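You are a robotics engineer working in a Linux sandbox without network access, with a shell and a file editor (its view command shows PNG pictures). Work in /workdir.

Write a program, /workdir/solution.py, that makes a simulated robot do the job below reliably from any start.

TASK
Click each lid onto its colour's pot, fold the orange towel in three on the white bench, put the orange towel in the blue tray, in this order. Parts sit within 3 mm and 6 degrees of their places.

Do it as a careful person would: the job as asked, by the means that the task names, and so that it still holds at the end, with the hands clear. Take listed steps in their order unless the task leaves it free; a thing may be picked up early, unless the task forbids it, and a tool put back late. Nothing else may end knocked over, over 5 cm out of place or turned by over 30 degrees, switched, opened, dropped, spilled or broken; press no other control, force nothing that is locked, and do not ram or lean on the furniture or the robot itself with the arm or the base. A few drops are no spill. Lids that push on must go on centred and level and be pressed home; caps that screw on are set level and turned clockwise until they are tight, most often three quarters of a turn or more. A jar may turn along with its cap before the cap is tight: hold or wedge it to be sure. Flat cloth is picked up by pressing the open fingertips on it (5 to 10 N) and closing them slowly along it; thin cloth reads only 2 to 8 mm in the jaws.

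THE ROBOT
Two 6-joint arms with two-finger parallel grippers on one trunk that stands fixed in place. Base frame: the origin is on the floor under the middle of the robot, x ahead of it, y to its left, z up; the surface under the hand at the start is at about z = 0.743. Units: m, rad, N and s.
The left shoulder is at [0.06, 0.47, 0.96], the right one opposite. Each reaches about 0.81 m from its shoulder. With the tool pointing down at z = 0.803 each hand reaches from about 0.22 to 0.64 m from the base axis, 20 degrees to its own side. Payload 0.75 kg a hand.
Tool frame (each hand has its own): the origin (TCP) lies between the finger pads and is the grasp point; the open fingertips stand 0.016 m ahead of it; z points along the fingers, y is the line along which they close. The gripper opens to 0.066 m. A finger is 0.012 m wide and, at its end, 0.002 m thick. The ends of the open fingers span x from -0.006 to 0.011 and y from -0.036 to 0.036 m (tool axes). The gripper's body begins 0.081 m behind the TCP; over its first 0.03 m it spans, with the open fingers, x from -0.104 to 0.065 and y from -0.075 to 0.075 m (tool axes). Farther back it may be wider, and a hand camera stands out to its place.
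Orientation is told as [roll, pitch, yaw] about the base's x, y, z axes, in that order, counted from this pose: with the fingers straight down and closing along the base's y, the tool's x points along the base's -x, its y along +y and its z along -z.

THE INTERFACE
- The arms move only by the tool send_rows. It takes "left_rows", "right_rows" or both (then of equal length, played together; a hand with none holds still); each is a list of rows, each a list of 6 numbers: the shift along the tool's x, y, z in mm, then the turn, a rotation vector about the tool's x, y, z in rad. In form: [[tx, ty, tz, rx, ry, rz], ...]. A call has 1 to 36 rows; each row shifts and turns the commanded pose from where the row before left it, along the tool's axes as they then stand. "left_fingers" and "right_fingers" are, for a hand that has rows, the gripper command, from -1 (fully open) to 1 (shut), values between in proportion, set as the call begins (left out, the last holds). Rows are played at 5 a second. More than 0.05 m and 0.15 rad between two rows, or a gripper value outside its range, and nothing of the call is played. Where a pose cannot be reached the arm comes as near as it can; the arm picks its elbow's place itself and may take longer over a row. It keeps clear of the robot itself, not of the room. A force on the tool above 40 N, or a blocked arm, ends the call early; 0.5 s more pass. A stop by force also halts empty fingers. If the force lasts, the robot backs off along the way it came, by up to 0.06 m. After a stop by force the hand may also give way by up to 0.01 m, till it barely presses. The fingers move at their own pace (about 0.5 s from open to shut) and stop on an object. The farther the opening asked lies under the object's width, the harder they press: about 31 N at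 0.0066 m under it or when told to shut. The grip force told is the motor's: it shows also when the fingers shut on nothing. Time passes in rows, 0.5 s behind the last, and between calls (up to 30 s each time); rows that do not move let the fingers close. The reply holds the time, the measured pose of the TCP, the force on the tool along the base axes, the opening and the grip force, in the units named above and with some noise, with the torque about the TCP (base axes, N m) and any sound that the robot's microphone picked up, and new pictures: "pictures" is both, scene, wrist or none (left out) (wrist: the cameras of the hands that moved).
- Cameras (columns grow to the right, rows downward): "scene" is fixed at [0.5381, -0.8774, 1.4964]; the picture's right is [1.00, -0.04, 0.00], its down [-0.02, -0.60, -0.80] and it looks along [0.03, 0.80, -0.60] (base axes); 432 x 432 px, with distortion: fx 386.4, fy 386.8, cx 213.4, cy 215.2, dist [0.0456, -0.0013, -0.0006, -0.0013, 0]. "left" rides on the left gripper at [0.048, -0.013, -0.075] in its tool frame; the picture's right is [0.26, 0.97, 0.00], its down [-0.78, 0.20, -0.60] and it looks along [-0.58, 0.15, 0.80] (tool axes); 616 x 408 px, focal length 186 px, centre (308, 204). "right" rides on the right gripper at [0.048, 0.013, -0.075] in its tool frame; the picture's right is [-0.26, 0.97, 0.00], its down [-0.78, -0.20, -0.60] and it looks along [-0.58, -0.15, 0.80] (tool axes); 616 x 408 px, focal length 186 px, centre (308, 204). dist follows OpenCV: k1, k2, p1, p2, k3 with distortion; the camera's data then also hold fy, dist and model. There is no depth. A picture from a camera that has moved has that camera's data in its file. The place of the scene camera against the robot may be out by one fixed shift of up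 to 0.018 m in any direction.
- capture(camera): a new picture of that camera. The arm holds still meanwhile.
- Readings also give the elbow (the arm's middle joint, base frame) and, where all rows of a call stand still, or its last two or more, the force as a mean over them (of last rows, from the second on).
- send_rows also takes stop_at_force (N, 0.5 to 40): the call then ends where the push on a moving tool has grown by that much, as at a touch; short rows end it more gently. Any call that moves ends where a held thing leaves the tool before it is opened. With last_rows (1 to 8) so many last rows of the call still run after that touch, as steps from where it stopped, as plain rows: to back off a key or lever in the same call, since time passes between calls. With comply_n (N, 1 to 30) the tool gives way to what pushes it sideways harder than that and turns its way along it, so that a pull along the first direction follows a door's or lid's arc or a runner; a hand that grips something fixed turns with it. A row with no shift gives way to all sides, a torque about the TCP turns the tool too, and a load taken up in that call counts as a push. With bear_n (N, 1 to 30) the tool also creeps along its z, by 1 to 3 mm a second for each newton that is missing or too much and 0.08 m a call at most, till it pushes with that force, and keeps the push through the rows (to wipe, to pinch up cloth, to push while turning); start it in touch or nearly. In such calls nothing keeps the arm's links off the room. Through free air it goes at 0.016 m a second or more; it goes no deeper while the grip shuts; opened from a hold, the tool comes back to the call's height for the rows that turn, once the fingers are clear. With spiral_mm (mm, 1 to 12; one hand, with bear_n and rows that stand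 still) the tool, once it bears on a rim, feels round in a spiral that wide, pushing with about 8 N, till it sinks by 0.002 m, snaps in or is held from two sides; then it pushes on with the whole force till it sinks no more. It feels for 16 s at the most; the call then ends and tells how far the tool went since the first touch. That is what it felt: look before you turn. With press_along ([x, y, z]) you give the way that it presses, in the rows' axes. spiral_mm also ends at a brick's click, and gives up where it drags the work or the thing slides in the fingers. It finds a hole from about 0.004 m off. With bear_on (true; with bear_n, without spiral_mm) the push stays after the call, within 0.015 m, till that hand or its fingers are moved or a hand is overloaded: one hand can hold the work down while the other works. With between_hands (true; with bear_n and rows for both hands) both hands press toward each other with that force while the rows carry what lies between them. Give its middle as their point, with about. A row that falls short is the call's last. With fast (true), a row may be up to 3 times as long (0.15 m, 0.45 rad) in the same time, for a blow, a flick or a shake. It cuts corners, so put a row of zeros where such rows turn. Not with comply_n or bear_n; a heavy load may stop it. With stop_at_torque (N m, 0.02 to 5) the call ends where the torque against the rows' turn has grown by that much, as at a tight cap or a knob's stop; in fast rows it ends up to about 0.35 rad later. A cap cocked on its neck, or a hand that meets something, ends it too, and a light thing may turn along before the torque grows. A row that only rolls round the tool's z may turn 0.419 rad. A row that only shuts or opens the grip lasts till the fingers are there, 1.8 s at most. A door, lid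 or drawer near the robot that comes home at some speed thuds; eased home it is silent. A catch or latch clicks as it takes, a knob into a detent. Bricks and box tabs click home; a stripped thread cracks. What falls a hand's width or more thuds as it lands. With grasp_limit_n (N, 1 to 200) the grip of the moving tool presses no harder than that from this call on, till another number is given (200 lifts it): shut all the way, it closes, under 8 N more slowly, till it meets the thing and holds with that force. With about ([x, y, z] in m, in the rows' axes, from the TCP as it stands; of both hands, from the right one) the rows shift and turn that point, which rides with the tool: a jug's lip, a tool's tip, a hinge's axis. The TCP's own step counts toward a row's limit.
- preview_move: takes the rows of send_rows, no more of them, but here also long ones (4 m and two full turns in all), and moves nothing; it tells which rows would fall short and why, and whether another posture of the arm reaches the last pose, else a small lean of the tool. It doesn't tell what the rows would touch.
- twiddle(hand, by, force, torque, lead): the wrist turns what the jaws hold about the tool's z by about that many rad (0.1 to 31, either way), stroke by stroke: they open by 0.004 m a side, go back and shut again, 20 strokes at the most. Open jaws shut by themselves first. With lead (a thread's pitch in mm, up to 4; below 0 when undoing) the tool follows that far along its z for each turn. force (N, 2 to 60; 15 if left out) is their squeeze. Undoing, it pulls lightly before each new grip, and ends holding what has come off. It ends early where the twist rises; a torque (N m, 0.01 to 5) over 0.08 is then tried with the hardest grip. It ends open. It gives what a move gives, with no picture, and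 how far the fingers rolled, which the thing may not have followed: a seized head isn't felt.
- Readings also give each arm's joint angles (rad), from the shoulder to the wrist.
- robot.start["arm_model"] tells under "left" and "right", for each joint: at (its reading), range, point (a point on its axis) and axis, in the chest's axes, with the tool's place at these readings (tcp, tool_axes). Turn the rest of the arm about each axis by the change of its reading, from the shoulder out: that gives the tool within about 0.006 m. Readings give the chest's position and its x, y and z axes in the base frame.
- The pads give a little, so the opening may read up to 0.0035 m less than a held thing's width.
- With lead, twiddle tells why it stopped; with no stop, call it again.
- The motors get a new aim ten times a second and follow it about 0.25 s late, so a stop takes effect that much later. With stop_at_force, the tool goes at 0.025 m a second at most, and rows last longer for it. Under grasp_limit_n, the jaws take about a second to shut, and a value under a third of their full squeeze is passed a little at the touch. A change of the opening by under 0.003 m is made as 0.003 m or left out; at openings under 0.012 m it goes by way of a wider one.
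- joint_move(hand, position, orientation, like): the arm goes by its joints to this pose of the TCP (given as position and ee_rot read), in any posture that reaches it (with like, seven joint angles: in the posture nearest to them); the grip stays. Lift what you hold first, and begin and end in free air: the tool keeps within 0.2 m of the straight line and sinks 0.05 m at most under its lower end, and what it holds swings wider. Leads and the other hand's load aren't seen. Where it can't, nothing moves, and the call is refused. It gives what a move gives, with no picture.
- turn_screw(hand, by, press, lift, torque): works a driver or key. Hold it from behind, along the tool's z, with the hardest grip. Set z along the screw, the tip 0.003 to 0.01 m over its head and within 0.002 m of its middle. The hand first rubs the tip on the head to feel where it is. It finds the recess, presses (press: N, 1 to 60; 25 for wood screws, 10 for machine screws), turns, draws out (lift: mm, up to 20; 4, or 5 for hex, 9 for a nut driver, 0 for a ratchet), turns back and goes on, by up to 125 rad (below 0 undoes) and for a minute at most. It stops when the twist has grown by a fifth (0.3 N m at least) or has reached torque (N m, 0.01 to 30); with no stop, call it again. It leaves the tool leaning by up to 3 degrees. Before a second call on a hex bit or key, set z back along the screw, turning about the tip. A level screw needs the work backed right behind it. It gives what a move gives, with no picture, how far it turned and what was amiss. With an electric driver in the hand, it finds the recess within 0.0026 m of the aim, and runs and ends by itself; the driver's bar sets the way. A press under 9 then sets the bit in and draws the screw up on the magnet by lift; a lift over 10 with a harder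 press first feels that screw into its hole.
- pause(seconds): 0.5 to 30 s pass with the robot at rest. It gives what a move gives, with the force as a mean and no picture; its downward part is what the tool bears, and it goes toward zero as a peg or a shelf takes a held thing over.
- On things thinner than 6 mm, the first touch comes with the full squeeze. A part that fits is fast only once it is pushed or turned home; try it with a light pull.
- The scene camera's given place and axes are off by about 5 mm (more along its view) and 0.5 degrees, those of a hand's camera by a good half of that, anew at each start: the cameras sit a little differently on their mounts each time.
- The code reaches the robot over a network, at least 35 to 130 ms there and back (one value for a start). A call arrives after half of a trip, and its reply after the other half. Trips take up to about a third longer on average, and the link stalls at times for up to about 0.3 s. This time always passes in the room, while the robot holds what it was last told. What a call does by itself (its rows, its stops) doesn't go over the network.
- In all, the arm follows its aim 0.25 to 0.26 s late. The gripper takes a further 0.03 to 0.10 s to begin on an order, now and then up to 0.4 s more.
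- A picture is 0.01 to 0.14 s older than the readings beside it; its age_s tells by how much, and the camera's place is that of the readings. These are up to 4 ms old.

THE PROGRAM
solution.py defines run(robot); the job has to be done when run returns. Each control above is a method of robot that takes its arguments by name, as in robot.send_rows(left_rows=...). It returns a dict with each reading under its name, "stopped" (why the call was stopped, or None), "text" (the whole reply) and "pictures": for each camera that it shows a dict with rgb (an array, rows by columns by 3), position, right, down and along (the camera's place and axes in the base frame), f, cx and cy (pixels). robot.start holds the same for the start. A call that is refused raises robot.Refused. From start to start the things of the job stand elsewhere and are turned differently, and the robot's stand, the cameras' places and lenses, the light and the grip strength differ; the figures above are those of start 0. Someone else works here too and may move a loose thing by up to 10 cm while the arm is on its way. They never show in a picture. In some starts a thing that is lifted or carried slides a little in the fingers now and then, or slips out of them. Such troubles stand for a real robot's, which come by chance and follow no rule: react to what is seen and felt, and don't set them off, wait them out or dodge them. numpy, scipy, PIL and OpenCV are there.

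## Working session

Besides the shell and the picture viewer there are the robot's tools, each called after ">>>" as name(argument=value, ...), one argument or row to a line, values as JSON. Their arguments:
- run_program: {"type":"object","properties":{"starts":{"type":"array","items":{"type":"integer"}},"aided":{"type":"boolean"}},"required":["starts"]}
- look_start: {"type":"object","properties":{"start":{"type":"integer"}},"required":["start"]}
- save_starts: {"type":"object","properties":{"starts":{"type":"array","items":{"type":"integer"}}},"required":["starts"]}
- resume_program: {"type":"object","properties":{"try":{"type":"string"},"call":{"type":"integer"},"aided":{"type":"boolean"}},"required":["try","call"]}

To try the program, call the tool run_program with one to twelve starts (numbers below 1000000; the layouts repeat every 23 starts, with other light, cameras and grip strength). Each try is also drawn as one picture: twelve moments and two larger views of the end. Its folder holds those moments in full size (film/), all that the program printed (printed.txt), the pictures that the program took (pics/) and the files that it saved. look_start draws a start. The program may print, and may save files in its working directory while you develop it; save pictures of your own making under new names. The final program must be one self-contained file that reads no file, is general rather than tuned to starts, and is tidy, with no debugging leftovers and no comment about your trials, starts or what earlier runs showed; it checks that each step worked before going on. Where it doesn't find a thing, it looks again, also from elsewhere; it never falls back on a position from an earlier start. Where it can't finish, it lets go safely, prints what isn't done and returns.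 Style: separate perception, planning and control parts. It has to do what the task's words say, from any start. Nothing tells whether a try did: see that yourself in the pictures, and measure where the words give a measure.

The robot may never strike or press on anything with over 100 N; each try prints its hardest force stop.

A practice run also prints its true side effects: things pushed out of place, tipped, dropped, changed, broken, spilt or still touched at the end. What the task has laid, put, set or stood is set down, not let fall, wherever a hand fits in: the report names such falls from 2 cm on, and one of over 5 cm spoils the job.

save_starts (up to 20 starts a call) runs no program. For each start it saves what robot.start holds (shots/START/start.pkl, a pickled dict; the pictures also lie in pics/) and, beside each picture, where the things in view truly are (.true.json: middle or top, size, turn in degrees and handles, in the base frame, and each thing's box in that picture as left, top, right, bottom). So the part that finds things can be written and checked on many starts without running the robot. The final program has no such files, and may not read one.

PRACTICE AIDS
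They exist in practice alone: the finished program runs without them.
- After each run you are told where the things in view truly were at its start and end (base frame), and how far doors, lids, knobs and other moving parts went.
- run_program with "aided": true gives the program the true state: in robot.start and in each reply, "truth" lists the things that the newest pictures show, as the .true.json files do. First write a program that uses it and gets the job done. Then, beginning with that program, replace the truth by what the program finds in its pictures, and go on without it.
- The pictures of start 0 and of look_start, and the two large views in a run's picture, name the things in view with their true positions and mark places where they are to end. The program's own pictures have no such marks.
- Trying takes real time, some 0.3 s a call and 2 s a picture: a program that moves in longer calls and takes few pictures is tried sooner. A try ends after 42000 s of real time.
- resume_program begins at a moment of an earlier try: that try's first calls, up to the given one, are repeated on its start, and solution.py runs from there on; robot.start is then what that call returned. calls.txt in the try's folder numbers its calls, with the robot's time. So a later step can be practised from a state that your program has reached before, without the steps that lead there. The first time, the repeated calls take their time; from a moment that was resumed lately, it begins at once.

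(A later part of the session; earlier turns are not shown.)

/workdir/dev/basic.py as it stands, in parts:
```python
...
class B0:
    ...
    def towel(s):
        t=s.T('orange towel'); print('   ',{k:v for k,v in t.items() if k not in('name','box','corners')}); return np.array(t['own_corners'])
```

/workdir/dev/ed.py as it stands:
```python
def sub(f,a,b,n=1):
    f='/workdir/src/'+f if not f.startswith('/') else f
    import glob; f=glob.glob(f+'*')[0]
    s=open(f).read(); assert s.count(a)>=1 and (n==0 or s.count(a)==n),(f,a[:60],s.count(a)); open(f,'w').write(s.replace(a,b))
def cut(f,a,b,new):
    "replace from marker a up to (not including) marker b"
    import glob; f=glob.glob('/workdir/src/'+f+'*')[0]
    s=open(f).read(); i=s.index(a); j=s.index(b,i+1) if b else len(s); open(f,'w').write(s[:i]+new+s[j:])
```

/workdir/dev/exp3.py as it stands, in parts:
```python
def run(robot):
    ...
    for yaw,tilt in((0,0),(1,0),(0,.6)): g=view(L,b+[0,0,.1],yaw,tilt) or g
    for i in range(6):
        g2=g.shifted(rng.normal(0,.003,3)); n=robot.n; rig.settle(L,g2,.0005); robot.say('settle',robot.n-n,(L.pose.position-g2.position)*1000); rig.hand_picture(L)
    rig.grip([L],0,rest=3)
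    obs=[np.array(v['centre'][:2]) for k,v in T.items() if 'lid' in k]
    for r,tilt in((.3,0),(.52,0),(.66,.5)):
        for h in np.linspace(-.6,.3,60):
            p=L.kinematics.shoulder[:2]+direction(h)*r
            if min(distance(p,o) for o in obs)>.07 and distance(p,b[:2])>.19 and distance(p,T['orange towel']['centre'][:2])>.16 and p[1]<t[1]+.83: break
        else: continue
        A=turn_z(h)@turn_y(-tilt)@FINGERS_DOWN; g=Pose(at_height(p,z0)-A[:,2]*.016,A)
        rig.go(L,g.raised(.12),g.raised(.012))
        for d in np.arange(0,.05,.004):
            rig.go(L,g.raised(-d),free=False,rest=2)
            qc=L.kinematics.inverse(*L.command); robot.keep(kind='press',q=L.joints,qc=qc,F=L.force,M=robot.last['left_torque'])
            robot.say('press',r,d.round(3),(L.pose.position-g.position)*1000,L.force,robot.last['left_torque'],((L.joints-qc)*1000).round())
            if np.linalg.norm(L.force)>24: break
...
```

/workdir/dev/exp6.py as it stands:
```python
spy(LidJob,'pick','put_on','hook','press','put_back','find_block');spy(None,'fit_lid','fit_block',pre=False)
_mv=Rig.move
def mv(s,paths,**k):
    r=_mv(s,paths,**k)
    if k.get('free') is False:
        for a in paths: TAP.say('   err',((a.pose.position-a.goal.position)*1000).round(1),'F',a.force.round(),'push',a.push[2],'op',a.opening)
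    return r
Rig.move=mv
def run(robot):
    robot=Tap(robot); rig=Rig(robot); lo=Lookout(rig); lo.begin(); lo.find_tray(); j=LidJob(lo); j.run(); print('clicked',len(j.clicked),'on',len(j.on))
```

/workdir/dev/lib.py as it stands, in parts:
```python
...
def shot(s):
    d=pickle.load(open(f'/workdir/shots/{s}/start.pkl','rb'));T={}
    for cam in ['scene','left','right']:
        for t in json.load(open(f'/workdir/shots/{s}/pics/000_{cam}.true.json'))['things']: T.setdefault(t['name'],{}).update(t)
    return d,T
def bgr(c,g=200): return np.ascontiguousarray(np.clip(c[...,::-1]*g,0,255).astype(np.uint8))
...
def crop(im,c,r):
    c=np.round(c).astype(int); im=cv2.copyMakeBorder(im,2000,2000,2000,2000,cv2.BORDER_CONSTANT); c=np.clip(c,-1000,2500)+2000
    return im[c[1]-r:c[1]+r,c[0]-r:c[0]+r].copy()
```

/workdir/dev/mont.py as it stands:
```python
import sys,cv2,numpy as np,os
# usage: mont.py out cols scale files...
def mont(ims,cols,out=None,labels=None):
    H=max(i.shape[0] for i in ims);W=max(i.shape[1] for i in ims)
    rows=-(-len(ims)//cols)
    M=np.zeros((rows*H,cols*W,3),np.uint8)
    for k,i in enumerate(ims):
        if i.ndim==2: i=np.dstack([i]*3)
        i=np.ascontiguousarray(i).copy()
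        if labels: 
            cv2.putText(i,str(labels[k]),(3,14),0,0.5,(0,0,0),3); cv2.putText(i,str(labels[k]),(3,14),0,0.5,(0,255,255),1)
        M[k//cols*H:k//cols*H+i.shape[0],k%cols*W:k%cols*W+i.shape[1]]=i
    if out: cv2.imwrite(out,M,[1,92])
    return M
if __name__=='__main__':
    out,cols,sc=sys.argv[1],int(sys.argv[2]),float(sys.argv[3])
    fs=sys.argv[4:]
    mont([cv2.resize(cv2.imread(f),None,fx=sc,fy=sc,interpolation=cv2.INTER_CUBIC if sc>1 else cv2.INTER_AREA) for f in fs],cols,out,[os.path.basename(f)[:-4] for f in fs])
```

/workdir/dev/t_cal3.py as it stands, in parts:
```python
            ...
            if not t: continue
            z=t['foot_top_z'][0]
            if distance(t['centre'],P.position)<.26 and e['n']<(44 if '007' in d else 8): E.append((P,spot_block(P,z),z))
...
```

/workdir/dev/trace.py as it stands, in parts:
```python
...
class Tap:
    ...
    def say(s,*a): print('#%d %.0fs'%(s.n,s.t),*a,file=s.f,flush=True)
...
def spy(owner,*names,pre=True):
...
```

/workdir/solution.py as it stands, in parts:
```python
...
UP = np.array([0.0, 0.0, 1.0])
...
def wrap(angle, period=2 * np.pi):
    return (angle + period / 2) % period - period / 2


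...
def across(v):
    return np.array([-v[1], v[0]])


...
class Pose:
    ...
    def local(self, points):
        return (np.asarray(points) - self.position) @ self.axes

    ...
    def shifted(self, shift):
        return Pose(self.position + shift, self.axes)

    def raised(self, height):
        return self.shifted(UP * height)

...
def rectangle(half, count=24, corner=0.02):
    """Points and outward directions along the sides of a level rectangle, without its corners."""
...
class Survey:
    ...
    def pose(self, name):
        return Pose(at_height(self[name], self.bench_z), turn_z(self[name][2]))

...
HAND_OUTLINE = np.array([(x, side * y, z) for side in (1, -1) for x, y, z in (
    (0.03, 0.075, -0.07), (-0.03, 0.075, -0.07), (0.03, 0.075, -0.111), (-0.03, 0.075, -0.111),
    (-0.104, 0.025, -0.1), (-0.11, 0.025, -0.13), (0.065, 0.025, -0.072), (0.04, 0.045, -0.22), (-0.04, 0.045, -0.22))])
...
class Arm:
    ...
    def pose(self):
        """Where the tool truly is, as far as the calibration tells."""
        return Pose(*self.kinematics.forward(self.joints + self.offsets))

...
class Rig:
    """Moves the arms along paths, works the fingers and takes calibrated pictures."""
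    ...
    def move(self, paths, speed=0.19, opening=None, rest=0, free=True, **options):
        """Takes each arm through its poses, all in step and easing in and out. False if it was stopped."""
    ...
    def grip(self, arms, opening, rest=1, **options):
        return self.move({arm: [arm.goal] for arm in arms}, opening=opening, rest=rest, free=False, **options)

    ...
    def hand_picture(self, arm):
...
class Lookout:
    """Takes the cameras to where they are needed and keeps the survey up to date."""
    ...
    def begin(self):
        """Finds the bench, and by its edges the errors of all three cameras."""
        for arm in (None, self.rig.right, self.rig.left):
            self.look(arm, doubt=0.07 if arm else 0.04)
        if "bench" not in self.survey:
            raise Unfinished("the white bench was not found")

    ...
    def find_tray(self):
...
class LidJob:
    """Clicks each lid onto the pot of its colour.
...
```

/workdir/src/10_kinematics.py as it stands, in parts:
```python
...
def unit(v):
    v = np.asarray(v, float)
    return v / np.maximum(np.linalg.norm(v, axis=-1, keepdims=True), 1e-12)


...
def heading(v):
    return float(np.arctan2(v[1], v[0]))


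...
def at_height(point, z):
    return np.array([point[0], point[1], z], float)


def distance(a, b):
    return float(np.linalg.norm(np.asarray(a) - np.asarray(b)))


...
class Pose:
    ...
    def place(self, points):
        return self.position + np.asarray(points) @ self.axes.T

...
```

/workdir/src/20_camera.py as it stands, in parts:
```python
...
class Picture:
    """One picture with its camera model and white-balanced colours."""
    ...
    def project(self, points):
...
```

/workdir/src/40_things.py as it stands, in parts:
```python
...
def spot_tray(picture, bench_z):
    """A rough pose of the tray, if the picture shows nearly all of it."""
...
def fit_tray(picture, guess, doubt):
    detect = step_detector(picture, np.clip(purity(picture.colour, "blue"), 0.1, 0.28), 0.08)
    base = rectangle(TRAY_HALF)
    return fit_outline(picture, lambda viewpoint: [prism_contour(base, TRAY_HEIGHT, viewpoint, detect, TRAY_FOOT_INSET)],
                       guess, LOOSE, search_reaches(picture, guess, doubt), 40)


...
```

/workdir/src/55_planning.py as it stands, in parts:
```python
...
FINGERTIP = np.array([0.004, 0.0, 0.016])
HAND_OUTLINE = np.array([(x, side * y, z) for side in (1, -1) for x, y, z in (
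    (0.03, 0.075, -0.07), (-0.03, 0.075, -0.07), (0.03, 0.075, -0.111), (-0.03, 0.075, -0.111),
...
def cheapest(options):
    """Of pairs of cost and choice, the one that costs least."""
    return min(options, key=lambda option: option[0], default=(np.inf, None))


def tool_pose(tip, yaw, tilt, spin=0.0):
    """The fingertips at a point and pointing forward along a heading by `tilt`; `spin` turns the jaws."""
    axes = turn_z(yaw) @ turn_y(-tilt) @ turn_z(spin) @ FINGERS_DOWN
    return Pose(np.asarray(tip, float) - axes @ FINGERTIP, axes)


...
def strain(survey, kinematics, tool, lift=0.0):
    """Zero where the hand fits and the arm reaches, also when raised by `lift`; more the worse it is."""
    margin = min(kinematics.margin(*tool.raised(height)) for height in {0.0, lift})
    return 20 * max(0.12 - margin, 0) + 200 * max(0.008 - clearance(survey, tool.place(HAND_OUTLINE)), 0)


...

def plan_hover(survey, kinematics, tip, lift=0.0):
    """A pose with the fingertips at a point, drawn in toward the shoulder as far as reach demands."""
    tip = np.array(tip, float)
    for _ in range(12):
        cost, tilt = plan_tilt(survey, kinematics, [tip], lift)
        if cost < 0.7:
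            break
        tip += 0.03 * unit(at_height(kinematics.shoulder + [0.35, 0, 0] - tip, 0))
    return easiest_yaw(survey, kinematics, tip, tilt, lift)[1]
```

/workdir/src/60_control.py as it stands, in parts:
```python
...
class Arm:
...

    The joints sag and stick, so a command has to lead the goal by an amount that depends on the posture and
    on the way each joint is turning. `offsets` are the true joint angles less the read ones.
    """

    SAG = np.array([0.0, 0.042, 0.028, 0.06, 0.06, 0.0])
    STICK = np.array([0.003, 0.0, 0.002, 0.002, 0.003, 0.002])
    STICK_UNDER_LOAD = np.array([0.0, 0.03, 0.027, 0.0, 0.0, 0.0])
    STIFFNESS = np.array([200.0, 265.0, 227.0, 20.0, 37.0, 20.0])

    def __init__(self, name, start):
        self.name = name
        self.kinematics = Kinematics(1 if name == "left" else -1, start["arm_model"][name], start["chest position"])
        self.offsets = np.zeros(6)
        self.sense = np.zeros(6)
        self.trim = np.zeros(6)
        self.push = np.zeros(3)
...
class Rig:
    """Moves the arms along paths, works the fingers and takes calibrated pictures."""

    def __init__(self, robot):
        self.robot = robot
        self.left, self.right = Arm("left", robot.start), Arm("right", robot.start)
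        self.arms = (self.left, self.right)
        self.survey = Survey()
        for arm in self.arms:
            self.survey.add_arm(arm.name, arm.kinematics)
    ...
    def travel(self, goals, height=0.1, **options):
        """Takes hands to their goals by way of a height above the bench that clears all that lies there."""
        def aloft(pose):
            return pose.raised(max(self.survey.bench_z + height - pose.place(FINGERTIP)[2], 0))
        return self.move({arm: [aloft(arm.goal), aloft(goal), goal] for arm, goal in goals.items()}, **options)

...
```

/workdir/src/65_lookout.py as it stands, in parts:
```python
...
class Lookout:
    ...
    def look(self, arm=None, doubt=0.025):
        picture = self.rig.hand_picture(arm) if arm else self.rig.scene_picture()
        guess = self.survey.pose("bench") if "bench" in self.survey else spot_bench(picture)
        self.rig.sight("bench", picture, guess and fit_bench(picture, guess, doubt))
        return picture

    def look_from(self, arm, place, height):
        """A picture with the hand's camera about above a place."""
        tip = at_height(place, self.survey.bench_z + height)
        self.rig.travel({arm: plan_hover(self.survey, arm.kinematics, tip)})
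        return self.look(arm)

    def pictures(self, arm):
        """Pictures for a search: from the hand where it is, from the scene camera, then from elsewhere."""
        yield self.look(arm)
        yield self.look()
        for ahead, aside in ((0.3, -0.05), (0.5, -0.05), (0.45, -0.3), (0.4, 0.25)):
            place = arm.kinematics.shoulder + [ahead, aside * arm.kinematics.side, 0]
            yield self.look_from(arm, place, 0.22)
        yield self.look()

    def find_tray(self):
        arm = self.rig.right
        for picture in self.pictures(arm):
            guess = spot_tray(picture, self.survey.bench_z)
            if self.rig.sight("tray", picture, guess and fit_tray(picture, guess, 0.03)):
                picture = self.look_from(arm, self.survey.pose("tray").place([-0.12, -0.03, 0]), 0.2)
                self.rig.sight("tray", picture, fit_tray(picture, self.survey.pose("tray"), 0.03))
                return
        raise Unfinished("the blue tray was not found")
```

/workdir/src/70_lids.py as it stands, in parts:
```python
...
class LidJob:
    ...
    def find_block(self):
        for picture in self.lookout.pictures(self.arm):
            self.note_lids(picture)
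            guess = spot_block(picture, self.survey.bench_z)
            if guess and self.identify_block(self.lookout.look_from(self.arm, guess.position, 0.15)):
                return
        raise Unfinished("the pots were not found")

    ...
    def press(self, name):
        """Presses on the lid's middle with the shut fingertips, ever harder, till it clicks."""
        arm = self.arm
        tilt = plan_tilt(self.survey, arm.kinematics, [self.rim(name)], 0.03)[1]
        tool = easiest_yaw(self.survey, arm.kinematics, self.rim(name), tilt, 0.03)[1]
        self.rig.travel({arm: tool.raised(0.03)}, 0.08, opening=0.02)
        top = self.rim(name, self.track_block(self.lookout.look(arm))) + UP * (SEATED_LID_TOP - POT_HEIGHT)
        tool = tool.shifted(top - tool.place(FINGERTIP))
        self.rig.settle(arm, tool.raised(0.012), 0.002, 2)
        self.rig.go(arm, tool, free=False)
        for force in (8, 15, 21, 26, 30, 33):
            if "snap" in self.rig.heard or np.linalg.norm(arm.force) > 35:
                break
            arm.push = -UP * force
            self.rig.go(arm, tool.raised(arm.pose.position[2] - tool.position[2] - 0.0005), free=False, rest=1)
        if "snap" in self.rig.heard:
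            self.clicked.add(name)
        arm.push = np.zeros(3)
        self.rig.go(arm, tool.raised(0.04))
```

```bash
cd /workdir; grep -v '^.*[<>] p[iu]' runs/011_start15/log.txt | cut -c1-130; head -20 runs/011_start4/log.txt | cut -c1-150; python dev/mont.py view/a.jpg 3 .7 $(ls runs/011_start4/pics/*left.png | sed -n '3,8p')
```

```text
#7 4s > find_block
#10 9s < fit_block Fit[0.6609 0.4427 0.7395] [0.1 0.4 2.4] [48 16 33 16 22 43]
#12 13s < fit_lid Fit[0.4161 0.2036 0.7346] [-0. -0.  0.] [62]
#16 18s    err [-1.3  1.4  0.2] F [-2.  2.  3.] push 0.0 op 0.0659
#17 19s    err [-0.7  0.4 -0.1] F [-1.  1.  4.] push 0.0 op 0.048
#19 22s < fit_lid Fit[0.6117 0.3858 0.8136] [-0.5 -1.8 -8.8] [32]
#19 22s < fit_block Fit[0.6638 0.444  0.7357] [ 0.2 -0.4  1.9] [ 0  0 26 10 15 45]
#19 22s > hook red Pose[0.61  0.387 0.789] Pose[ 0.003 -0.     0.019]
#21 27s    err [-0.1 -1.2  3.1] F [ 8. -1. -1.] push 0.0 op 0.048
#22 28s    err [0.3 0.2 6.6] F [-8.  2. 12.] push 0.0 op 0.048
#23 29s    err [-0.1 -0.2  1.8] F [-3. -0. -4.] push 0.0 op 0.048
#24 30s    err [ 2.9 -0.6  4.6] F [ 8. -1. -3.] push 0.0 op 0.0659
#25 32s < hook True
#25 32s > press red
#27 33s < fit_block Fit[0.6644 0.4439 0.7357] [ 0.1 -0.2  2.7] [ 0  0 26 11 12 40]
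#29 36s    err [ 0.3 -0.   2.7] F [ 4. -0. 10.] push 0.0 op 0.0195
#30 37s    err [ 0.1 -0.   0.6] F [ 0. -1.  2.] push -8.0 op 0.0195
#31 38s    err [-0.4 -0.2  0.6] F [-4.  0.  6.] push -15.0 op 0.0195
#32 39s    err [-0.5 -0.1  0.4] F [ 2. -1. 10.] push -21.0 op 0.0195
#33 40s TEXT heard: snap
#33 40s    err [-0.2 -0.  -0.6] F [-2. -0. 19.] push -26.0 op 0.0195
#37 45s < fit_lid Fit[0.6179 0.1928 0.7339] [-0.  0.  0.] [64]
#40 49s    err [ 1.9 -2.1  2.9] F [-9.  5.  2.] push 0.0 op 0.0659
#41 50s    err [ 3.3 -3.4  3.4] F [-2.  1.  2.] push 0.0 op 0.048
#43 54s < fit_lid Fit[0.6032 0.4953 0.8093] [ 0.3 -3.5  2.6] [41]
#43 54s < fit_block Fit[0.6643 0.4422 0.7348] [ 0.  -0.2  2.5] [ 0 15  0 24  0 30]
#43 54s > hook yellow Pose[0.607 0.495 0.789] Pose[0.005 0.    0.022]
#45 58s    err [-0.3  0.9 -1.3] F [-0. -0.  3.] push 0.0 op 0.048
#46 60s    err [0.4 0.5 6. ] F [-8. -0. 14.] push 0.0 op 0.048
#47 61s    err [-0.1  0.1  0.9] F [-3. -0. -4.] push 0.0 op 0.048
#48 62s    err [1.6 0.2 2.5] F [-1.  0. -4.] push 0.0 op 0.0659
#49 63s < hook True
#49 63s > press yellow
#51 65s < fit_block Fit[0.6653 0.4435 0.7358] [-0.2  0.   2. ] [ 0 13 10 22  0 39]
#54 69s    err [-0.8  0.3  2.3] F [0. 1. 8.] push 0.0 op 0.0203
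#55 70s    err [-1.   0.3  0.8] F [ 1.  0. -0.] push -8.0 op 0.0203
#56 71s    err [-0.9  0.4  0.2] F [7. 1. 7.] push -15.0 op 0.0203
#57 72s    err [-0.8  0.4  0.3] F [ 0. -1. 17.] push -21.0 op 0.0203
#58 73s TEXT heard: snap
#58 73s    err [-0.6  0.8 -0.7] F [ 5.  1. 25.] push -26.0 op 0.0203
#61 77s < fit_lid Fit[0.5273 0.5494 0.7332] [ 0.   0.1 -0. ] [63]
#64 81s    err [2.3 0.4 1.5] F [-3. -2.  3.] push 0.0 op 0.0659
#65 83s    err [2.7 0.7 2.1] F [-1. -1.  3.] push 0.0 op 0.048
#67 86s < fit_lid Fit[0.7213 0.3953 0.8077] [-0.1 -0.8 -6.6] [39]
#67 86s < fit_block Fit[0.6664 0.446  0.7351] [ 0.3 -0.   2. ] [31  9  0  0  2 28]
#67 86s > hook green Pose[0.723 0.392 0.788] Pose[-0.001 -0.     0.022]
#70 92s    err [ 1.  -0.5  3.7] F [ 5. -0. -3.] push 0.0 op 0.048
#71 92s    err [1.6 0.4 4. ] F [-20.   3.   6.] push 0.0 op 0.048
#72 94s    err [ 0.1 -0.1  0.4] F [-18.   2.   3.] push 0.0 op 0.048
#73 95s    err [ 1.2 -0.2  0.5] F [-13.   1.   2.] push 0.0 op 0.0659
#74 96s < hook True
#74 96s > press green
#76 97s < fit_block Fit[0.6669 0.4439 0.7343] [ 0.1 -0.1  2.7] [32 14  0  0 20 29]
#78 100s    err [1.1 0.5 4.7] F [-2.  0.  8.] push 0.0 op 0.0195
#79 101s    err [-0.9  0.8  0.5] F [14. -3.  1.] push -8.0 op 0.0195
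#80 102s    err [-3.9  1.1  0.2] F [10. -0.  8.] push -15.0 op 0.0195
#81 104s    err [-5.6  1.4 -0. ] F [-1. -0. 15.] push -21.0 op 0.0195
#82 104s TEXT heard: snap
#82 104s    err [-5.4  1.4  0.2] F [11. -2. 24.] push -26.0 op 0.0195
#85 110s < fit_lid Fit[0.3779 0.6408 0.7332] [-0.  0. -0.] [64]
#88 114s    err [ 0.  -0.2  0.8] F [-4. -3.  7.] push 0.0 op 0.0659
#89 116s    err [0.6 1.5 1. ] F [-4. -2.  6.] push 0.0 op 0.048
#91 119s < fit_lid Fit[0.6651 0.445  0.81  ] [ 0.2 -0.5 -2.2] [41]
#91 119s < fit_block Fit[0.6672 0.4433 0.7341] [0.1 0.  2.4] [10  1 23 15  0 21]
#91 119s > hook blue Pose[0.667 0.443 0.788] Pose[-0.005  0.     0.02 ]
#93 124s    err [ 0.1 -0.3  0.2] F [ 1. -0.  2.] push 0.0 op 0.048
#94 125s    err [0.9 0.1 4.5] F [-3.  0.  8.] push 0.0 op 0.048
#95 126s    err [-0.3  0.1  0.4] F [10. -0. -5.] push 0.0 op 0.048
#96 128s    err [-0.3  0.4  0.6] F [-1.  0. -0.] push 0.0 op 0.0659
#97 129s < hook True
#97 129s > press blue
#99 131s < fit_block Fit[0.6666 0.4432 0.7342] [-0.1  0.2  2.5] [11  0 23 15  0 27]
#101 134s    err [-0.2  0.9  2.5] F [ 2.  2. 10.] push 0.0 op 0.0203
#102 135s    err [-2.5  0.9  2.3] F [-4.  0.  0.] push -8.0 op 0.0203
#103 136s    err [-3.2  0.5 -0.8] F [-1. -0.  2.] push -15.0 op 0.0203
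#104 137s TEXT heard: snap
#104 137s    err [-2.9  0.9 -1.4] F [-0.  0. 24.] push -21.0 op 0.0203
#107 141s < fit_lid Fit[0.564  0.2821 0.7321] [-0.  0.  0.] [64]
#111 146s    err [ 0.6 -0.2  0.4] F [-4.  2.  4.] push 0.0 op 0.0659
#112 148s    err [1.7 0.2 0.9] F [-6.  2.  2.] push 0.0 op 0.048
#114 151s < fit_lid Fit[0.7177 0.5024 0.809 ] [-0.1 -0.4  2.6] [40]
#114 151s < fit_block Fit[0.6671 0.4436 0.7345] [0.1 0.2 2.2] [14  7  0  0 26 17]
#114 151s > hook purple Pose[0.72  0.501 0.788] Pose[-0.001 -0.     0.021]
#116 156s    err [-0.5  0.1  0.2] F [18.  0. -2.] push 0.0 op 0.048
#117 157s    err [0.8 0.1 3.7] F [0. 1. 5.] push 0.0 op 0.048
#118 158s    err [ 0.  -0.1  1. ] F [ 0. -0. -3.] push 0.0 op 0.048
#119 159s    err [ 0.3 -0.2  0.8] F [12.  0. -3.] push 0.0 op 0.0659
#120 161s < hook True
#120 161s > press purple
#122 162s < fit_block Fit[0.6672 0.4441 0.7342] [0.  0.2 2. ] [15 19  0  0 26 20]
#124 164s    err [-0.4 -0.8  4. ] F [-14.  -1.   6.] push 0.0 op 0.0203
#125 166s    err [-2.2 -0.7  0.7] F [0. 0. 1.] push -8.0 op 0.0203
#126 167s    err [-4.8 -0.8 -0.1] F [14.  1.  8.] push -15.0 op 0.0203
#127 168s TEXT heard: snap
#127 168s    err [-4.6 -1.  -0.3] F [11.  0. 18.] push -21.0 op 0.0203
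#7 4s > find_block
```

View /workdir/view/a.jpg

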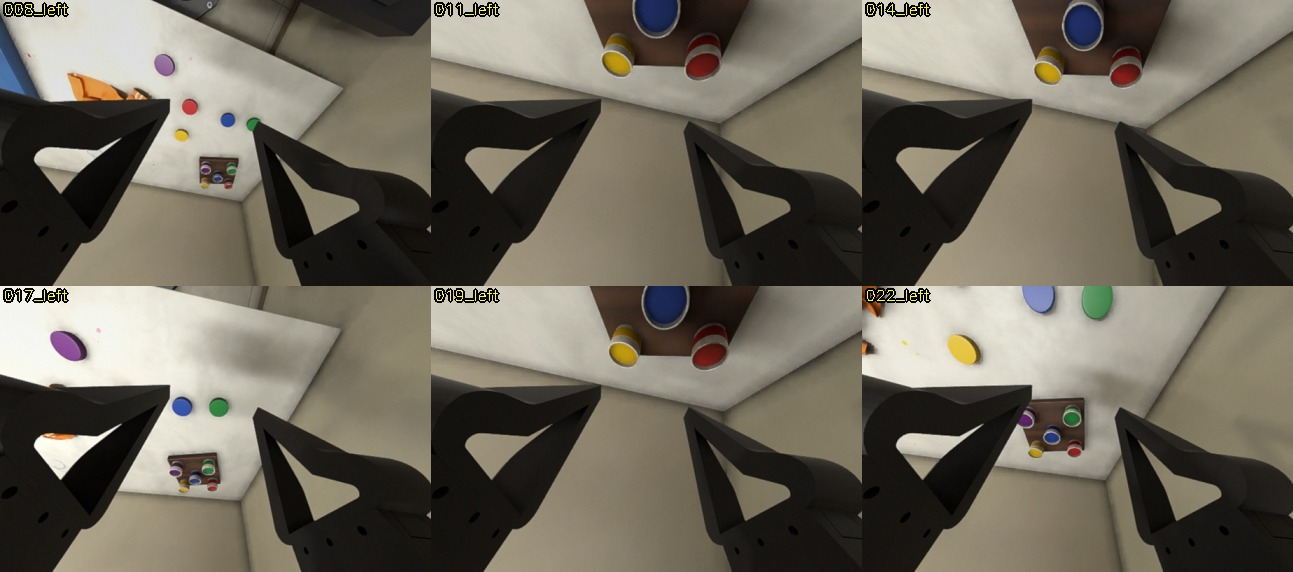

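```bash
cd /workdir/dev && python - <<'EOF'
from ed import *
cut('55','def plan_hover',None,'''def plan_view(survey, kinematics, target, reach, yaw=None):
    """The steepest pose from which the hand's camera has a target in clear sight, `reach` away or farther."""
    yaw = heading(target - kinematics.shoulder) if yaw is None else yaw
    options = []
    for tilt, more in itertools.product(np.radians(np.arange(0, 61, 5)), (0.0, 0.05, 0.1, 0.2, 0.35)):
        axes = tool_pose(target, yaw, tilt).axes
        tool = Pose(target - axes @ (HAND_CAMERA + (reach + more) * CLEAR_SIGHT), axes)
        options.append((strain(survey, kinematics, tool) + tilt + 5 * more, tool))
    return cheapest(options)[1]


''')
sub('55','HAND_OUTLINE = ','HAND_CAMERA, CLEAR_SIGHT = np.array([0.048, 0.0, -0.075]), unit([-0.3, 0.0, 1.0])\nHAND_OUTLINE = ')
cut('65','    def look_from','    def pictures','''    def look_from(self, arm, place, reach):
        """A picture of a place on the bench, with the hand's camera about `reach` away."""
        self.rig.travel({arm: plan_view(self.survey, arm.kinematics, at_height(place, self.survey.bench_z), reach)})
        return self.look(arm)

''')
sub('65','yield self.look_from(arm, place, 0.22)','yield self.look_from(arm, place, 0.33)')
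sub('65','(0.3, -0.05), (0.5, -0.05), (0.45, -0.3), (0.4, 0.25)','(0.35, -0.05), (0.58, -0.05), (0.5, -0.35), (0.45, 0.15)')
sub('65','place([-0.12, -0.03, 0]), 0.2)','place([-0.07, -0.03, 0]), 0.32)')
sub('70','guess.position, 0.15)','guess.position, 0.25)')
sub('70','(8, 15, 21, 26, 30, 33)','(14, 22, 28, 33, 37, 40)')
sub('60','20.0, 37.0, 20.0','25.0, 55.0, 25.0')
EOF
cat > t_tw0.py <<'EOF'
from lib import *
ims=[]
for s in range(23):
    d,T=shot(s);t=T['orange towel'];c=np.array(t['centre']);z=T['blue tray']['foot_top_z'][0]
    P=Picture(d['pictures']['scene']);f=fit_tray(P,spot_tray(P,z),.03);P.position=P.position+at_height(T['blue tray']['centre'],z)-f.position
    k=3.2*distance(c,P.position)/P.focal[0]*386/1.3
    im=cv2.resize(bgr(P.colour,230),None,fx=k,fy=k,interpolation=cv2.INTER_CUBIC)
    for i,p in enumerate(P.project(np.array(t['own_corners']))*k): cv2.putText(im,str(i),(int(p[0])-3,int(p[1])+5),0,.45,(255,0,0),1)
    ims.append(crop(im,P.project(c)*k,140))
mont(ims,6,'/workdir/view/a.jpg',list(range(23)))
EOF
python t_tw0.py
```

```text
(no output)
```

View /workdir/view/a.jpg

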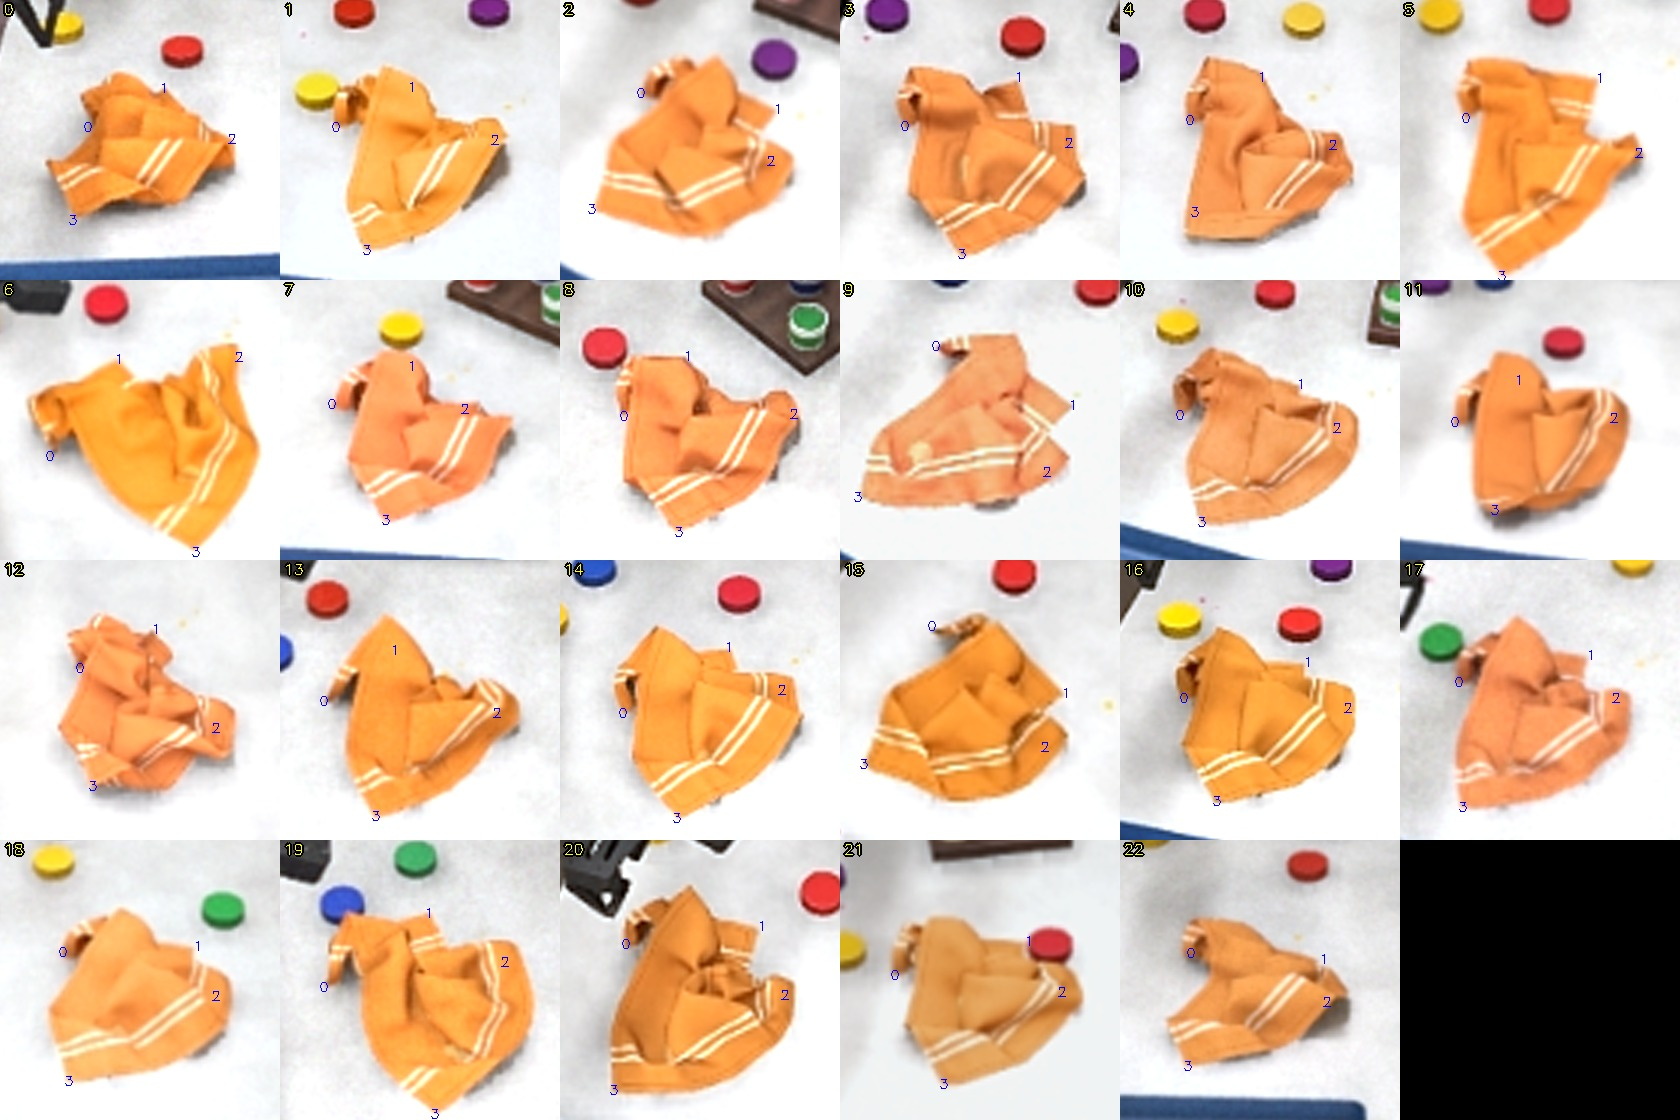

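```bash
cd /workdir
cat > src/57_cloth_planning.py <<'EOF'
# ======================================================================================
# Planning: moves with pinched cloth
# ======================================================================================

@dataclass
class Pull:
    """One hand's part in a move: where it pinches, along which heading the jaws close, and where it goes.

    Each row of `way` holds x, y, the height above the bench and how far the hand has turned.
    """
    point: np.ndarray
    line: float
    way: np.ndarray


def least_leaning(survey, kinematics, poses):
    """Of poses that lean more and more, the first without strain, else the least strained; with its cost."""
    options = []
    for lean, tool in poses:
        burden = strain(survey, kinematics, tool)
        options.append((burden + 0.15 * lean, tool))
        if burden == 0:
            break
    return cheapest(options)


def pull_options(survey, kinematics, pull):
    """The ways in which one arm can make a pull: for each, its cost and its poses from the pinch on."""
    start = at_height(pull.point, survey.bench_z)
    options = []
    for skew, flip in itertools.product(np.radians([0, 20, -20, 40, -40, 65, -65, 90]), (-1, 1)):
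        yaw = pull.line + skew + flip * np.pi / 2
        off = abs(wrap(yaw - heading(start - kinematics.shoulder)))
        if off > 2.2:
            continue
        cost, tool = least_leaning(survey, kinematics,
                                   ((tilt, tool_pose(start, yaw, tilt)) for tilt in np.radians(np.arange(0, 49, 6))))
        if cost > 3:
            continue
        poses = [tool]
        for x, y, height, turned in pull.way:
            tip = np.array([x, y, survey.bench_z + height])
            outward = heading(tip - kinematics.shoulder)
            burden, tool = least_leaning(survey, kinematics,
                                         ((tilt, tool_pose(tip, outward, tilt, yaw + turned - outward))
                                          for tilt in np.radians(np.arange(0, 81, 8))))
            cost += burden
            poses.append(tool)
        options.append((cost + 0.8 * skew ** 2 + 0.1 * off, poses))
    return options


def crowding(one, other):
    """Zero where two hands keep clear of each other; more the nearer they come."""
    gap = np.linalg.norm(one.place(HAND_OUTLINE)[:, None] - other.place(HAND_OUTLINE), axis=-1).min()
    return 60 * max(0.06 - gap, 0) + 60 * max(0.12 - distance(one.position, other.position), 0)


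def plan_pulls(survey, arms, pulls):
    """The cost and each arm's poses for one pull, or for two made together."""
    plans = []
    for chosen in itertools.permutations(arms, len(pulls)):
        for options in itertools.product(*[pull_options(survey, arm.kinematics, pull) for arm, pull in zip(chosen, pulls)]):
            costs, paths = zip(*options)
            crowd = sum(map(crowding, *paths)) if len(paths) == 2 else 0.0
            plans.append((sum(costs) + crowd, dict(zip(chosen, paths))))
    return cheapest(plans)


def laying_pulls(points, lines, spread, end, forward, length, drag=0.05):
    """Lifts cloth by two points till it hangs, then draws it out flat so that they end on either side of `end`."""
    side = across(forward) * np.sign(across(forward) @ (points[1] - points[0]) + 1e-9)
    turned = wrap(heading(side) - heading(points[1] - points[0]))
    pulls = []
    for point, line, sign in zip(points, lines, (-1, 1)):
        last = end + sign * side * spread / 2
        first = last - forward * (length + drag)
        way = [(*point, 0.07, 0), (*(point + first) / 2, 0.75 * length, turned * 0.7), (*first, length + 0.03, turned),
               (*(last - forward * (drag + 0.03)), 0.06, turned), (*last, 0.015, turned)]
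        pulls.append(Pull(point, line, np.array(way)))
    return pulls


def folding_pull(point, line, end, height):
    """Carries a point over in an arc, low enough not to drag the rest of the cloth along."""
    radius = distance(point, end) / 2
    way = [(*(point + share * (end - point)), rise * radius, 0) for share, rise in ((0.1, 0.45), (0.5, 0.85), (0.85, 0.5))]
    return Pull(point, line, np.array(way + [(*end, height, 0)]))


EOF
cat > src/75_hands.py <<'EOF'
# ======================================================================================
# Control: pinching and carrying cloth
# ======================================================================================

class ClothHands:
    """Pinches cloth off the bench, carries it and lets go of it, with one hand or with both."""

    def __init__(self, rig):
        self.rig = rig

    @staticmethod
    def holding(arm):
        return arm.opening > 0.0006

    def pinch(self, tools, width, force=12.0):
        rig = self.rig
        rig.travel({arm: tool.raised(0.012) for arm, tool in tools.items()}, opening=width, free=False)
        for arm in tools:
            arm.push = -UP * force * 0.6
        rig.move({arm: [tool.raised(0.001)] for arm, tool in tools.items()}, free=False)
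        for arm in tools:
            arm.push = -UP * force
        rig.move({arm: [tool.raised(arm.pose.position[2] - tool.position[2] - 0.0005)] for arm, tool in tools.items()},
                 free=False)
        rig.grip(tools, 0.0)
        for arm in tools:
            arm.push = np.zeros(3)
        rig.move({arm: [tool.raised(0.03)] for arm, tool in tools.items()})
        return all(map(self.holding, tools))

    def carry(self, paths, speed=0.15):
        return self.rig.move(paths, speed=speed, free=False) and all(map(self.holding, paths))

    def let_go(self, arms, away=np.zeros(2)):
        self.rig.grip(arms, 0.04, rest=0)
        self.rig.move({arm: [arm.goal.shifted(at_height(away, 0.01)), arm.goal.shifted(at_height(away, 0.08))]
                       for arm in arms})


EOF
cat > dev/exp7.py <<'EOF'
spy(LidJob,'hook','put_back','find_block');spy(ClothHands,'pinch','carry',pre=False)
_mv=Rig.move
def mv(s,paths,**k):
    r=_mv(s,paths,**k)
    if any(a.push.any() for a in paths): TAP.say('   ',*['%s z %.1f F %s op %.4f'%(a.name[0],(a.tip[2]-s.survey.bench_z)*1000,a.force.round(),a.opening) for a in paths])
    return r
def run(robot):
    robot=Tap(robot); rig=Rig(robot); lo=Lookout(rig); lo.begin(); lo.find_tray(); j=LidJob(lo); j.run(); print('clicked',len(j.clicked),'on',len(j.on))
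    Rig.move=mv
    L,R=rig.arms;S=rig.survey;H=ClothHands(rig);say=robot.say
    B=S.pose('bench');u=B.axes[:2,0];v=B.axes[:2,1]
    def see(tag):
        robot.capture(camera='scene');t=robot.T('orange towel');c=at_height(t['centre'],S.bench_z)
        rig.travel({L:tool_pose([.3,.45,S.bench_z+.2],0,0),R:tool_pose([.3,-.45,S.bench_z+.2],0,0)},opening=.066);lo.look()
        rig.travel({L:plan_view(S,L.kinematics,c,.42,heading(u))});lo.look(L)
        t=robot.T('orange towel');C=np.array(t['own_corners']);say('SEE',tag,t['lies_open'],round(t['top_z']-S.bench_z,3),(C-[0,0,S.bench_z]).round(3).tolist(),[round(distance(C[i],C[i-1]),3) for i in range(4)])
        return C[:,:2]
    def do(pulls,w=.035,away=np.zeros(2),force=12,arms=rig.arms):
        cost,paths=plan_pulls(S,arms,pulls);say('cost',cost)
        if cost>8: return
        if H.pinch({a:p[0] for a,p in paths.items()},w,force): H.carry({a:p[1:] for a,p in paths.items()})
        for a in paths: rig.hand_picture(a)
        H.let_go(paths,away)
    tr=B.local(S.pose('tray').position);ymid=max(tr[1]+.105+.17,B.local([.5,0,0])[1])
    C=see('heap')
    for k,(a,b) in enumerate(((3,2),(0,1))):
        pts=np.array([C[i]+unit(C.mean(0)-C[i])*.025 for i in(a,b)]);ln=[heading(C.mean(0)-C[i]) for i in(a,b)]
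        f,x=(u,.43) if k==0 else (-u,.05)
        do(laying_pulls(pts,ln,.21,B.place([-.35+x,ymid,0])[:2],f,.36),away=f*.03)
        C=see('lay%d'%k)
    o=np.argsort(C@u);near,far=C[o[:2]],C[o[2:]];near=near[np.argsort(near@v)];far=far[np.argsort(far@v)]
    for k,(A,Z) in enumerate(((far,near),(near,far))):
        f=unit(Z.mean(0)-A.mean(0));e=unit(A[1]-A[0]);Ln=distance(Z.mean(0),A.mean(0));pulls=[]
        for p,sg in zip(A,(1,-1)):
            q=p+f*.015+e*sg*.015;pulls.append(folding_pull(q,heading(f+e*sg),q+f*(Ln*2/3-.03),.02))
        do(pulls,away=f*.03);C=see('fold%d'%k)
    m=(near.mean(0)+far.mean(0))/2;e=across(unit(far.mean(0)-near.mean(0)));p=m-e*.1
    T=S.pose('tray');w=lambda x,h,t:(*T.place([x,0,0])[:2],h,t)
    do([Pull(p,heading(e),np.array([(*(p-e*.02),.07,0),w(.13,.2,-.3),w(.0,.12,-1.2),w(-.12,.025,-1.57)]))],.05,-u*.02,16,[R])
    see('tray')
EOF
cat src/*.py dev/trace.py dev/exp7.py > solution.py
```

```text
(no output)
```

>>> run_program(
  starts=[1,3,4,14],
  aided=true,
)

```text
start 1: the program ran to its end; ended at 272 s after 187 calls; force stops 1, the hardest at 41 N; side effects: towel tray was pushed out of place; picture: runs/012_start1/film.png
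truly, at the start (base frame, m): paint pot block middle [0.583, 0.497, 0.757], turned 120.0 degrees; purple pot lid middle [0.535, 0.299, 0.738], turned -33.0 degrees; green pot lid middle [0.413, 0.479, 0.738], turned 127.0 degrees; yellow pot lid middle [0.374, 0.105, 0.738], turned 80.0 degrees; red pot lid middle [0.375, 0.264, 0.738], turned 160.0 degrees; blue pot lid middle [0.318, 0.378, 0.738], turned 107.0 degrees; orange towel middle [0.507, 0.033, 0.75], its own corners [[0.406, 0.058, 0.731], [0.479, 0.111, 0.758], [0.579, 0.072, 0.731], [0.485, -0.117, 0.732]], 25% lying open; white bench top [0.602, 0.08, 0.73], turned -88.0 degrees; blue tray top [0.494, -0.294, 0.734], turned -88.0 degrees; blue tray middle [0.494, -0.294, 0.748], turned -88.0 degrees
truly, at the end (base frame, m): paint pot block middle [0.586, 0.497, 0.757], turned 120.0 degrees; purple pot lid middle [0.566, 0.422, 0.779], turned -16.0 degrees; green pot lid middle [0.511, 0.517, 0.779], turned 133.0 degrees; yellow pot lid middle [0.662, 0.477, 0.779], turned 129.0 degrees; red pot lid middle [0.606, 0.572, 0.779], turned -156.0 degrees; blue pot lid middle [0.586, 0.497, 0.779], turned 129.0 degrees; orange towel middle [0.479, -0.241, 0.75], its own corners [[0.406, -0.308, 0.735], [0.412, -0.15, 0.731], [0.66, -0.207, 0.731], [0.513, -0.224, 0.735]], 39% lying open; white bench top [0.602, 0.08, 0.73], turned -88.0 degrees; blue tray top [0.457, -0.343, 0.734], turned -95.0 degrees; blue tray middle [0.457, -0.343, 0.748], turned -95.0 degrees
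clicked 5 on 5

start 3: the program ran to its end; ended at 321 s after 206 calls; force stops 0; side effects: none; picture: runs/012_start3/film.png
truly, at the start (base frame, m): paint pot block middle [0.644, 0.385, 0.776], turned -5.0 degrees; purple pot lid middle [0.312, 0.243, 0.757], turned 24.0 degrees; green pot lid middle [0.449, 0.458, 0.757], turned 62.0 degrees; yellow pot lid middle [0.355, 0.417, 0.757], turned -38.0 degrees; red pot lid middle [0.467, 0.259, 0.757], turned 123.0 degrees; blue pot lid middle [0.371, 0.56, 0.757], turned -52.0 degrees; orange towel middle [0.475, 0.085, 0.768], its own corners [[0.387, 0.092, 0.75], [0.488, 0.17, 0.785], [0.559, 0.129, 0.75], [0.499, -0.05, 0.751]], 28% lying open; white bench top [0.573, 0.055, 0.749], turned -91.0 degrees; blue tray top [0.449, -0.314, 0.753], turned -91.0 degrees; blue tray middle [0.449, -0.314, 0.766], turned -91.0 degrees
truly, at the end (base frame, m): paint pot block middle [0.654, 0.384, 0.776], turned -6.0 degrees; purple pot lid middle [0.605, 0.445, 0.798], turned 65.0 degrees; green pot lid middle [0.715, 0.433, 0.798], turned 61.0 degrees; yellow pot lid middle [0.594, 0.336, 0.798], turned -42.0 degrees; red pot lid middle [0.703, 0.324, 0.798], turned 137.0 degrees; blue pot lid middle [0.654, 0.384, 0.798], turned -72.0 degrees; orange towel middle [0.432, -0.275, 0.768], its own corners [[0.482, -0.282, 0.754], [0.472, -0.183, 0.765], [0.557, -0.277, 0.763], [0.306, -0.27, 0.77]], 26% lying open; white bench top [0.573, 0.055, 0.749], turned -91.0 degrees; blue tray top [0.449, -0.314, 0.753], turned -91.0 degrees; blue tray middle [0.449, -0.314, 0.766], turned -91.0 degrees
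clicked 5 on 5

start 4: the program crashed; ended at 131 s after 97 calls; force stops 0; side effects: pot lid green is still touched; picture: runs/012_start4/film.png
truly, at the start (base frame, m): paint pot block middle [0.74, 0.383, 0.768], turned 101.0 degrees; purple pot lid middle [0.364, 0.132, 0.749], turned 177.0 degrees; green pot lid middle [0.468, 0.438, 0.749], turned -175.0 degrees; yellow pot lid middle [0.578, 0.199, 0.749], turned -101.0 degrees; red pot lid middle [0.462, 0.213, 0.749], turned -174.0 degrees; blue pot lid middle [0.475, 0.345, 0.749], turned -57.0 degrees; orange towel middle [0.525, -0.005, 0.761], its own corners [[0.447, 0.044, 0.742], [0.526, 0.08, 0.77], [0.601, 0.005, 0.742], [0.458, -0.093, 0.753]], 25% lying open; white bench top [0.595, 0.03, 0.741], turned -94.0 degrees; blue tray top [0.451, -0.331, 0.745], turned -94.0 degrees; blue tray middle [0.451, -0.331, 0.759], turned -94.0 degrees
truly, at the end (base frame, m): paint pot block middle [0.741, 0.383, 0.768], turned 101.0 degrees; purple pot lid middle [0.364, 0.132, 0.749], turned 177.0 degrees; green pot lid middle [0.675, 0.397, 0.883], turned -177.0 degrees; yellow pot lid middle [0.789, 0.558, 0.749], turned -52.0 degrees; red pot lid middle [0.784, 0.448, 0.79], turned -129.0 degrees; blue pot lid middle [0.475, 0.345, 0.749], turned -57.0 degrees; orange towel middle [0.525, -0.005, 0.761], its own corners [[0.447, 0.044, 0.742], [0.526, 0.08, 0.77], [0.601, 0.005, 0.742], [0.458, -0.093, 0.753]], 25% lying open; white bench top [0.595, 0.03, 0.741], turned -94.0 degrees; blue tray top [0.451, -0.331, 0.745], turned -94.0 degrees; blue tray middle [0.451, -0.331, 0.759], turned -94.0 degrees
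Traceback (most recent call last):
  File "solution.py", line 1368, in run
    robot=Tap(robot); rig=Rig(robot); lo=Lookout(rig); lo.begin(); lo.find_tray(); j=LidJob(lo); j.run(); print('clicked',len(j.clicked),'on',len(j.on))
                                                                                                 ~~~~~^^
  File "solution.py", line 1126, in run
    self.cap(name)
    ~~~~~~~~^^^^^^
  File "solution.py", line 1130, in cap
    if name not in self.on and self.pick(name) and not self.put_on(name) and self.holding():
                                                       ~~~~~~~~~~~^^^^^^
  File "solution.py", line 1227, in put_on
    self.find_block()
    ~~~~~~~~~~~~~~~^^
  File "solution.py", line 1356, in g
    r=_f(*a,**k)
  File "solution.py", line 1153, in find_block
    raise Unfinished("the pots were not found")
<run_path>.Unfinished: the pots were not found

start 14: the program ran to its end; ended at 278 s after 231 calls; force stops 0; side effects: none; picture: runs/012_start14/film.png
truly, at the start (base frame, m): paint pot block middle [0.617, 0.424, 0.757], turned 118.0 degrees; purple pot lid middle [0.427, 0.362, 0.738], turned -164.0 degrees; green pot lid middle [0.313, 0.559, 0.738], turned 63.0 degrees; yellow pot lid middle [0.278, 0.185, 0.738], turned 43.0 degrees; red pot lid middle [0.495, 0.213, 0.738], turned 28.0 degrees; blue pot lid middle [0.33, 0.27, 0.738], turned 6.0 degrees; orange towel middle [0.448, 0.033, 0.749], its own corners [[0.365, 0.039, 0.731], [0.481, 0.131, 0.731], [0.535, 0.06, 0.731], [0.418, -0.109, 0.731]], 28% lying open; white bench top [0.565, 0.056, 0.73], turned -90.0 degrees; blue tray top [0.442, -0.313, 0.734], turned -90.0 degrees; blue tray middle [0.442, -0.313, 0.748], turned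 -90.0 degrees
truly, at the end (base frame, m): paint pot block middle [0.618, 0.424, 0.757], turned 118.0 degrees; purple pot lid middle [0.595, 0.35, 0.779], turned -160.0 degrees; green pot lid middle [0.544, 0.447, 0.779], turned 41.0 degrees; yellow pot lid middle [0.693, 0.401, 0.779], turned 91.0 degrees; red pot lid middle [0.642, 0.498, 0.779], turned 62.0 degrees; blue pot lid middle [0.618, 0.424, 0.779], turned 38.0 degrees; orange towel middle [0.507, 0.015, 0.736], its own corners [[0.286, -0.082, 0.739], [0.385, 0.16, 0.731], [0.684, 0.144, 0.731], [0.654, -0.131, 0.731]], 78% lying open; white bench top [0.565, 0.056, 0.73], turned -90.0 degrees; blue tray top [0.442, -0.313, 0.734], turned -90.0 degrees; blue tray middle [0.442, -0.313, 0.748], turned -90.0 degrees
clicked 4 on 5
```

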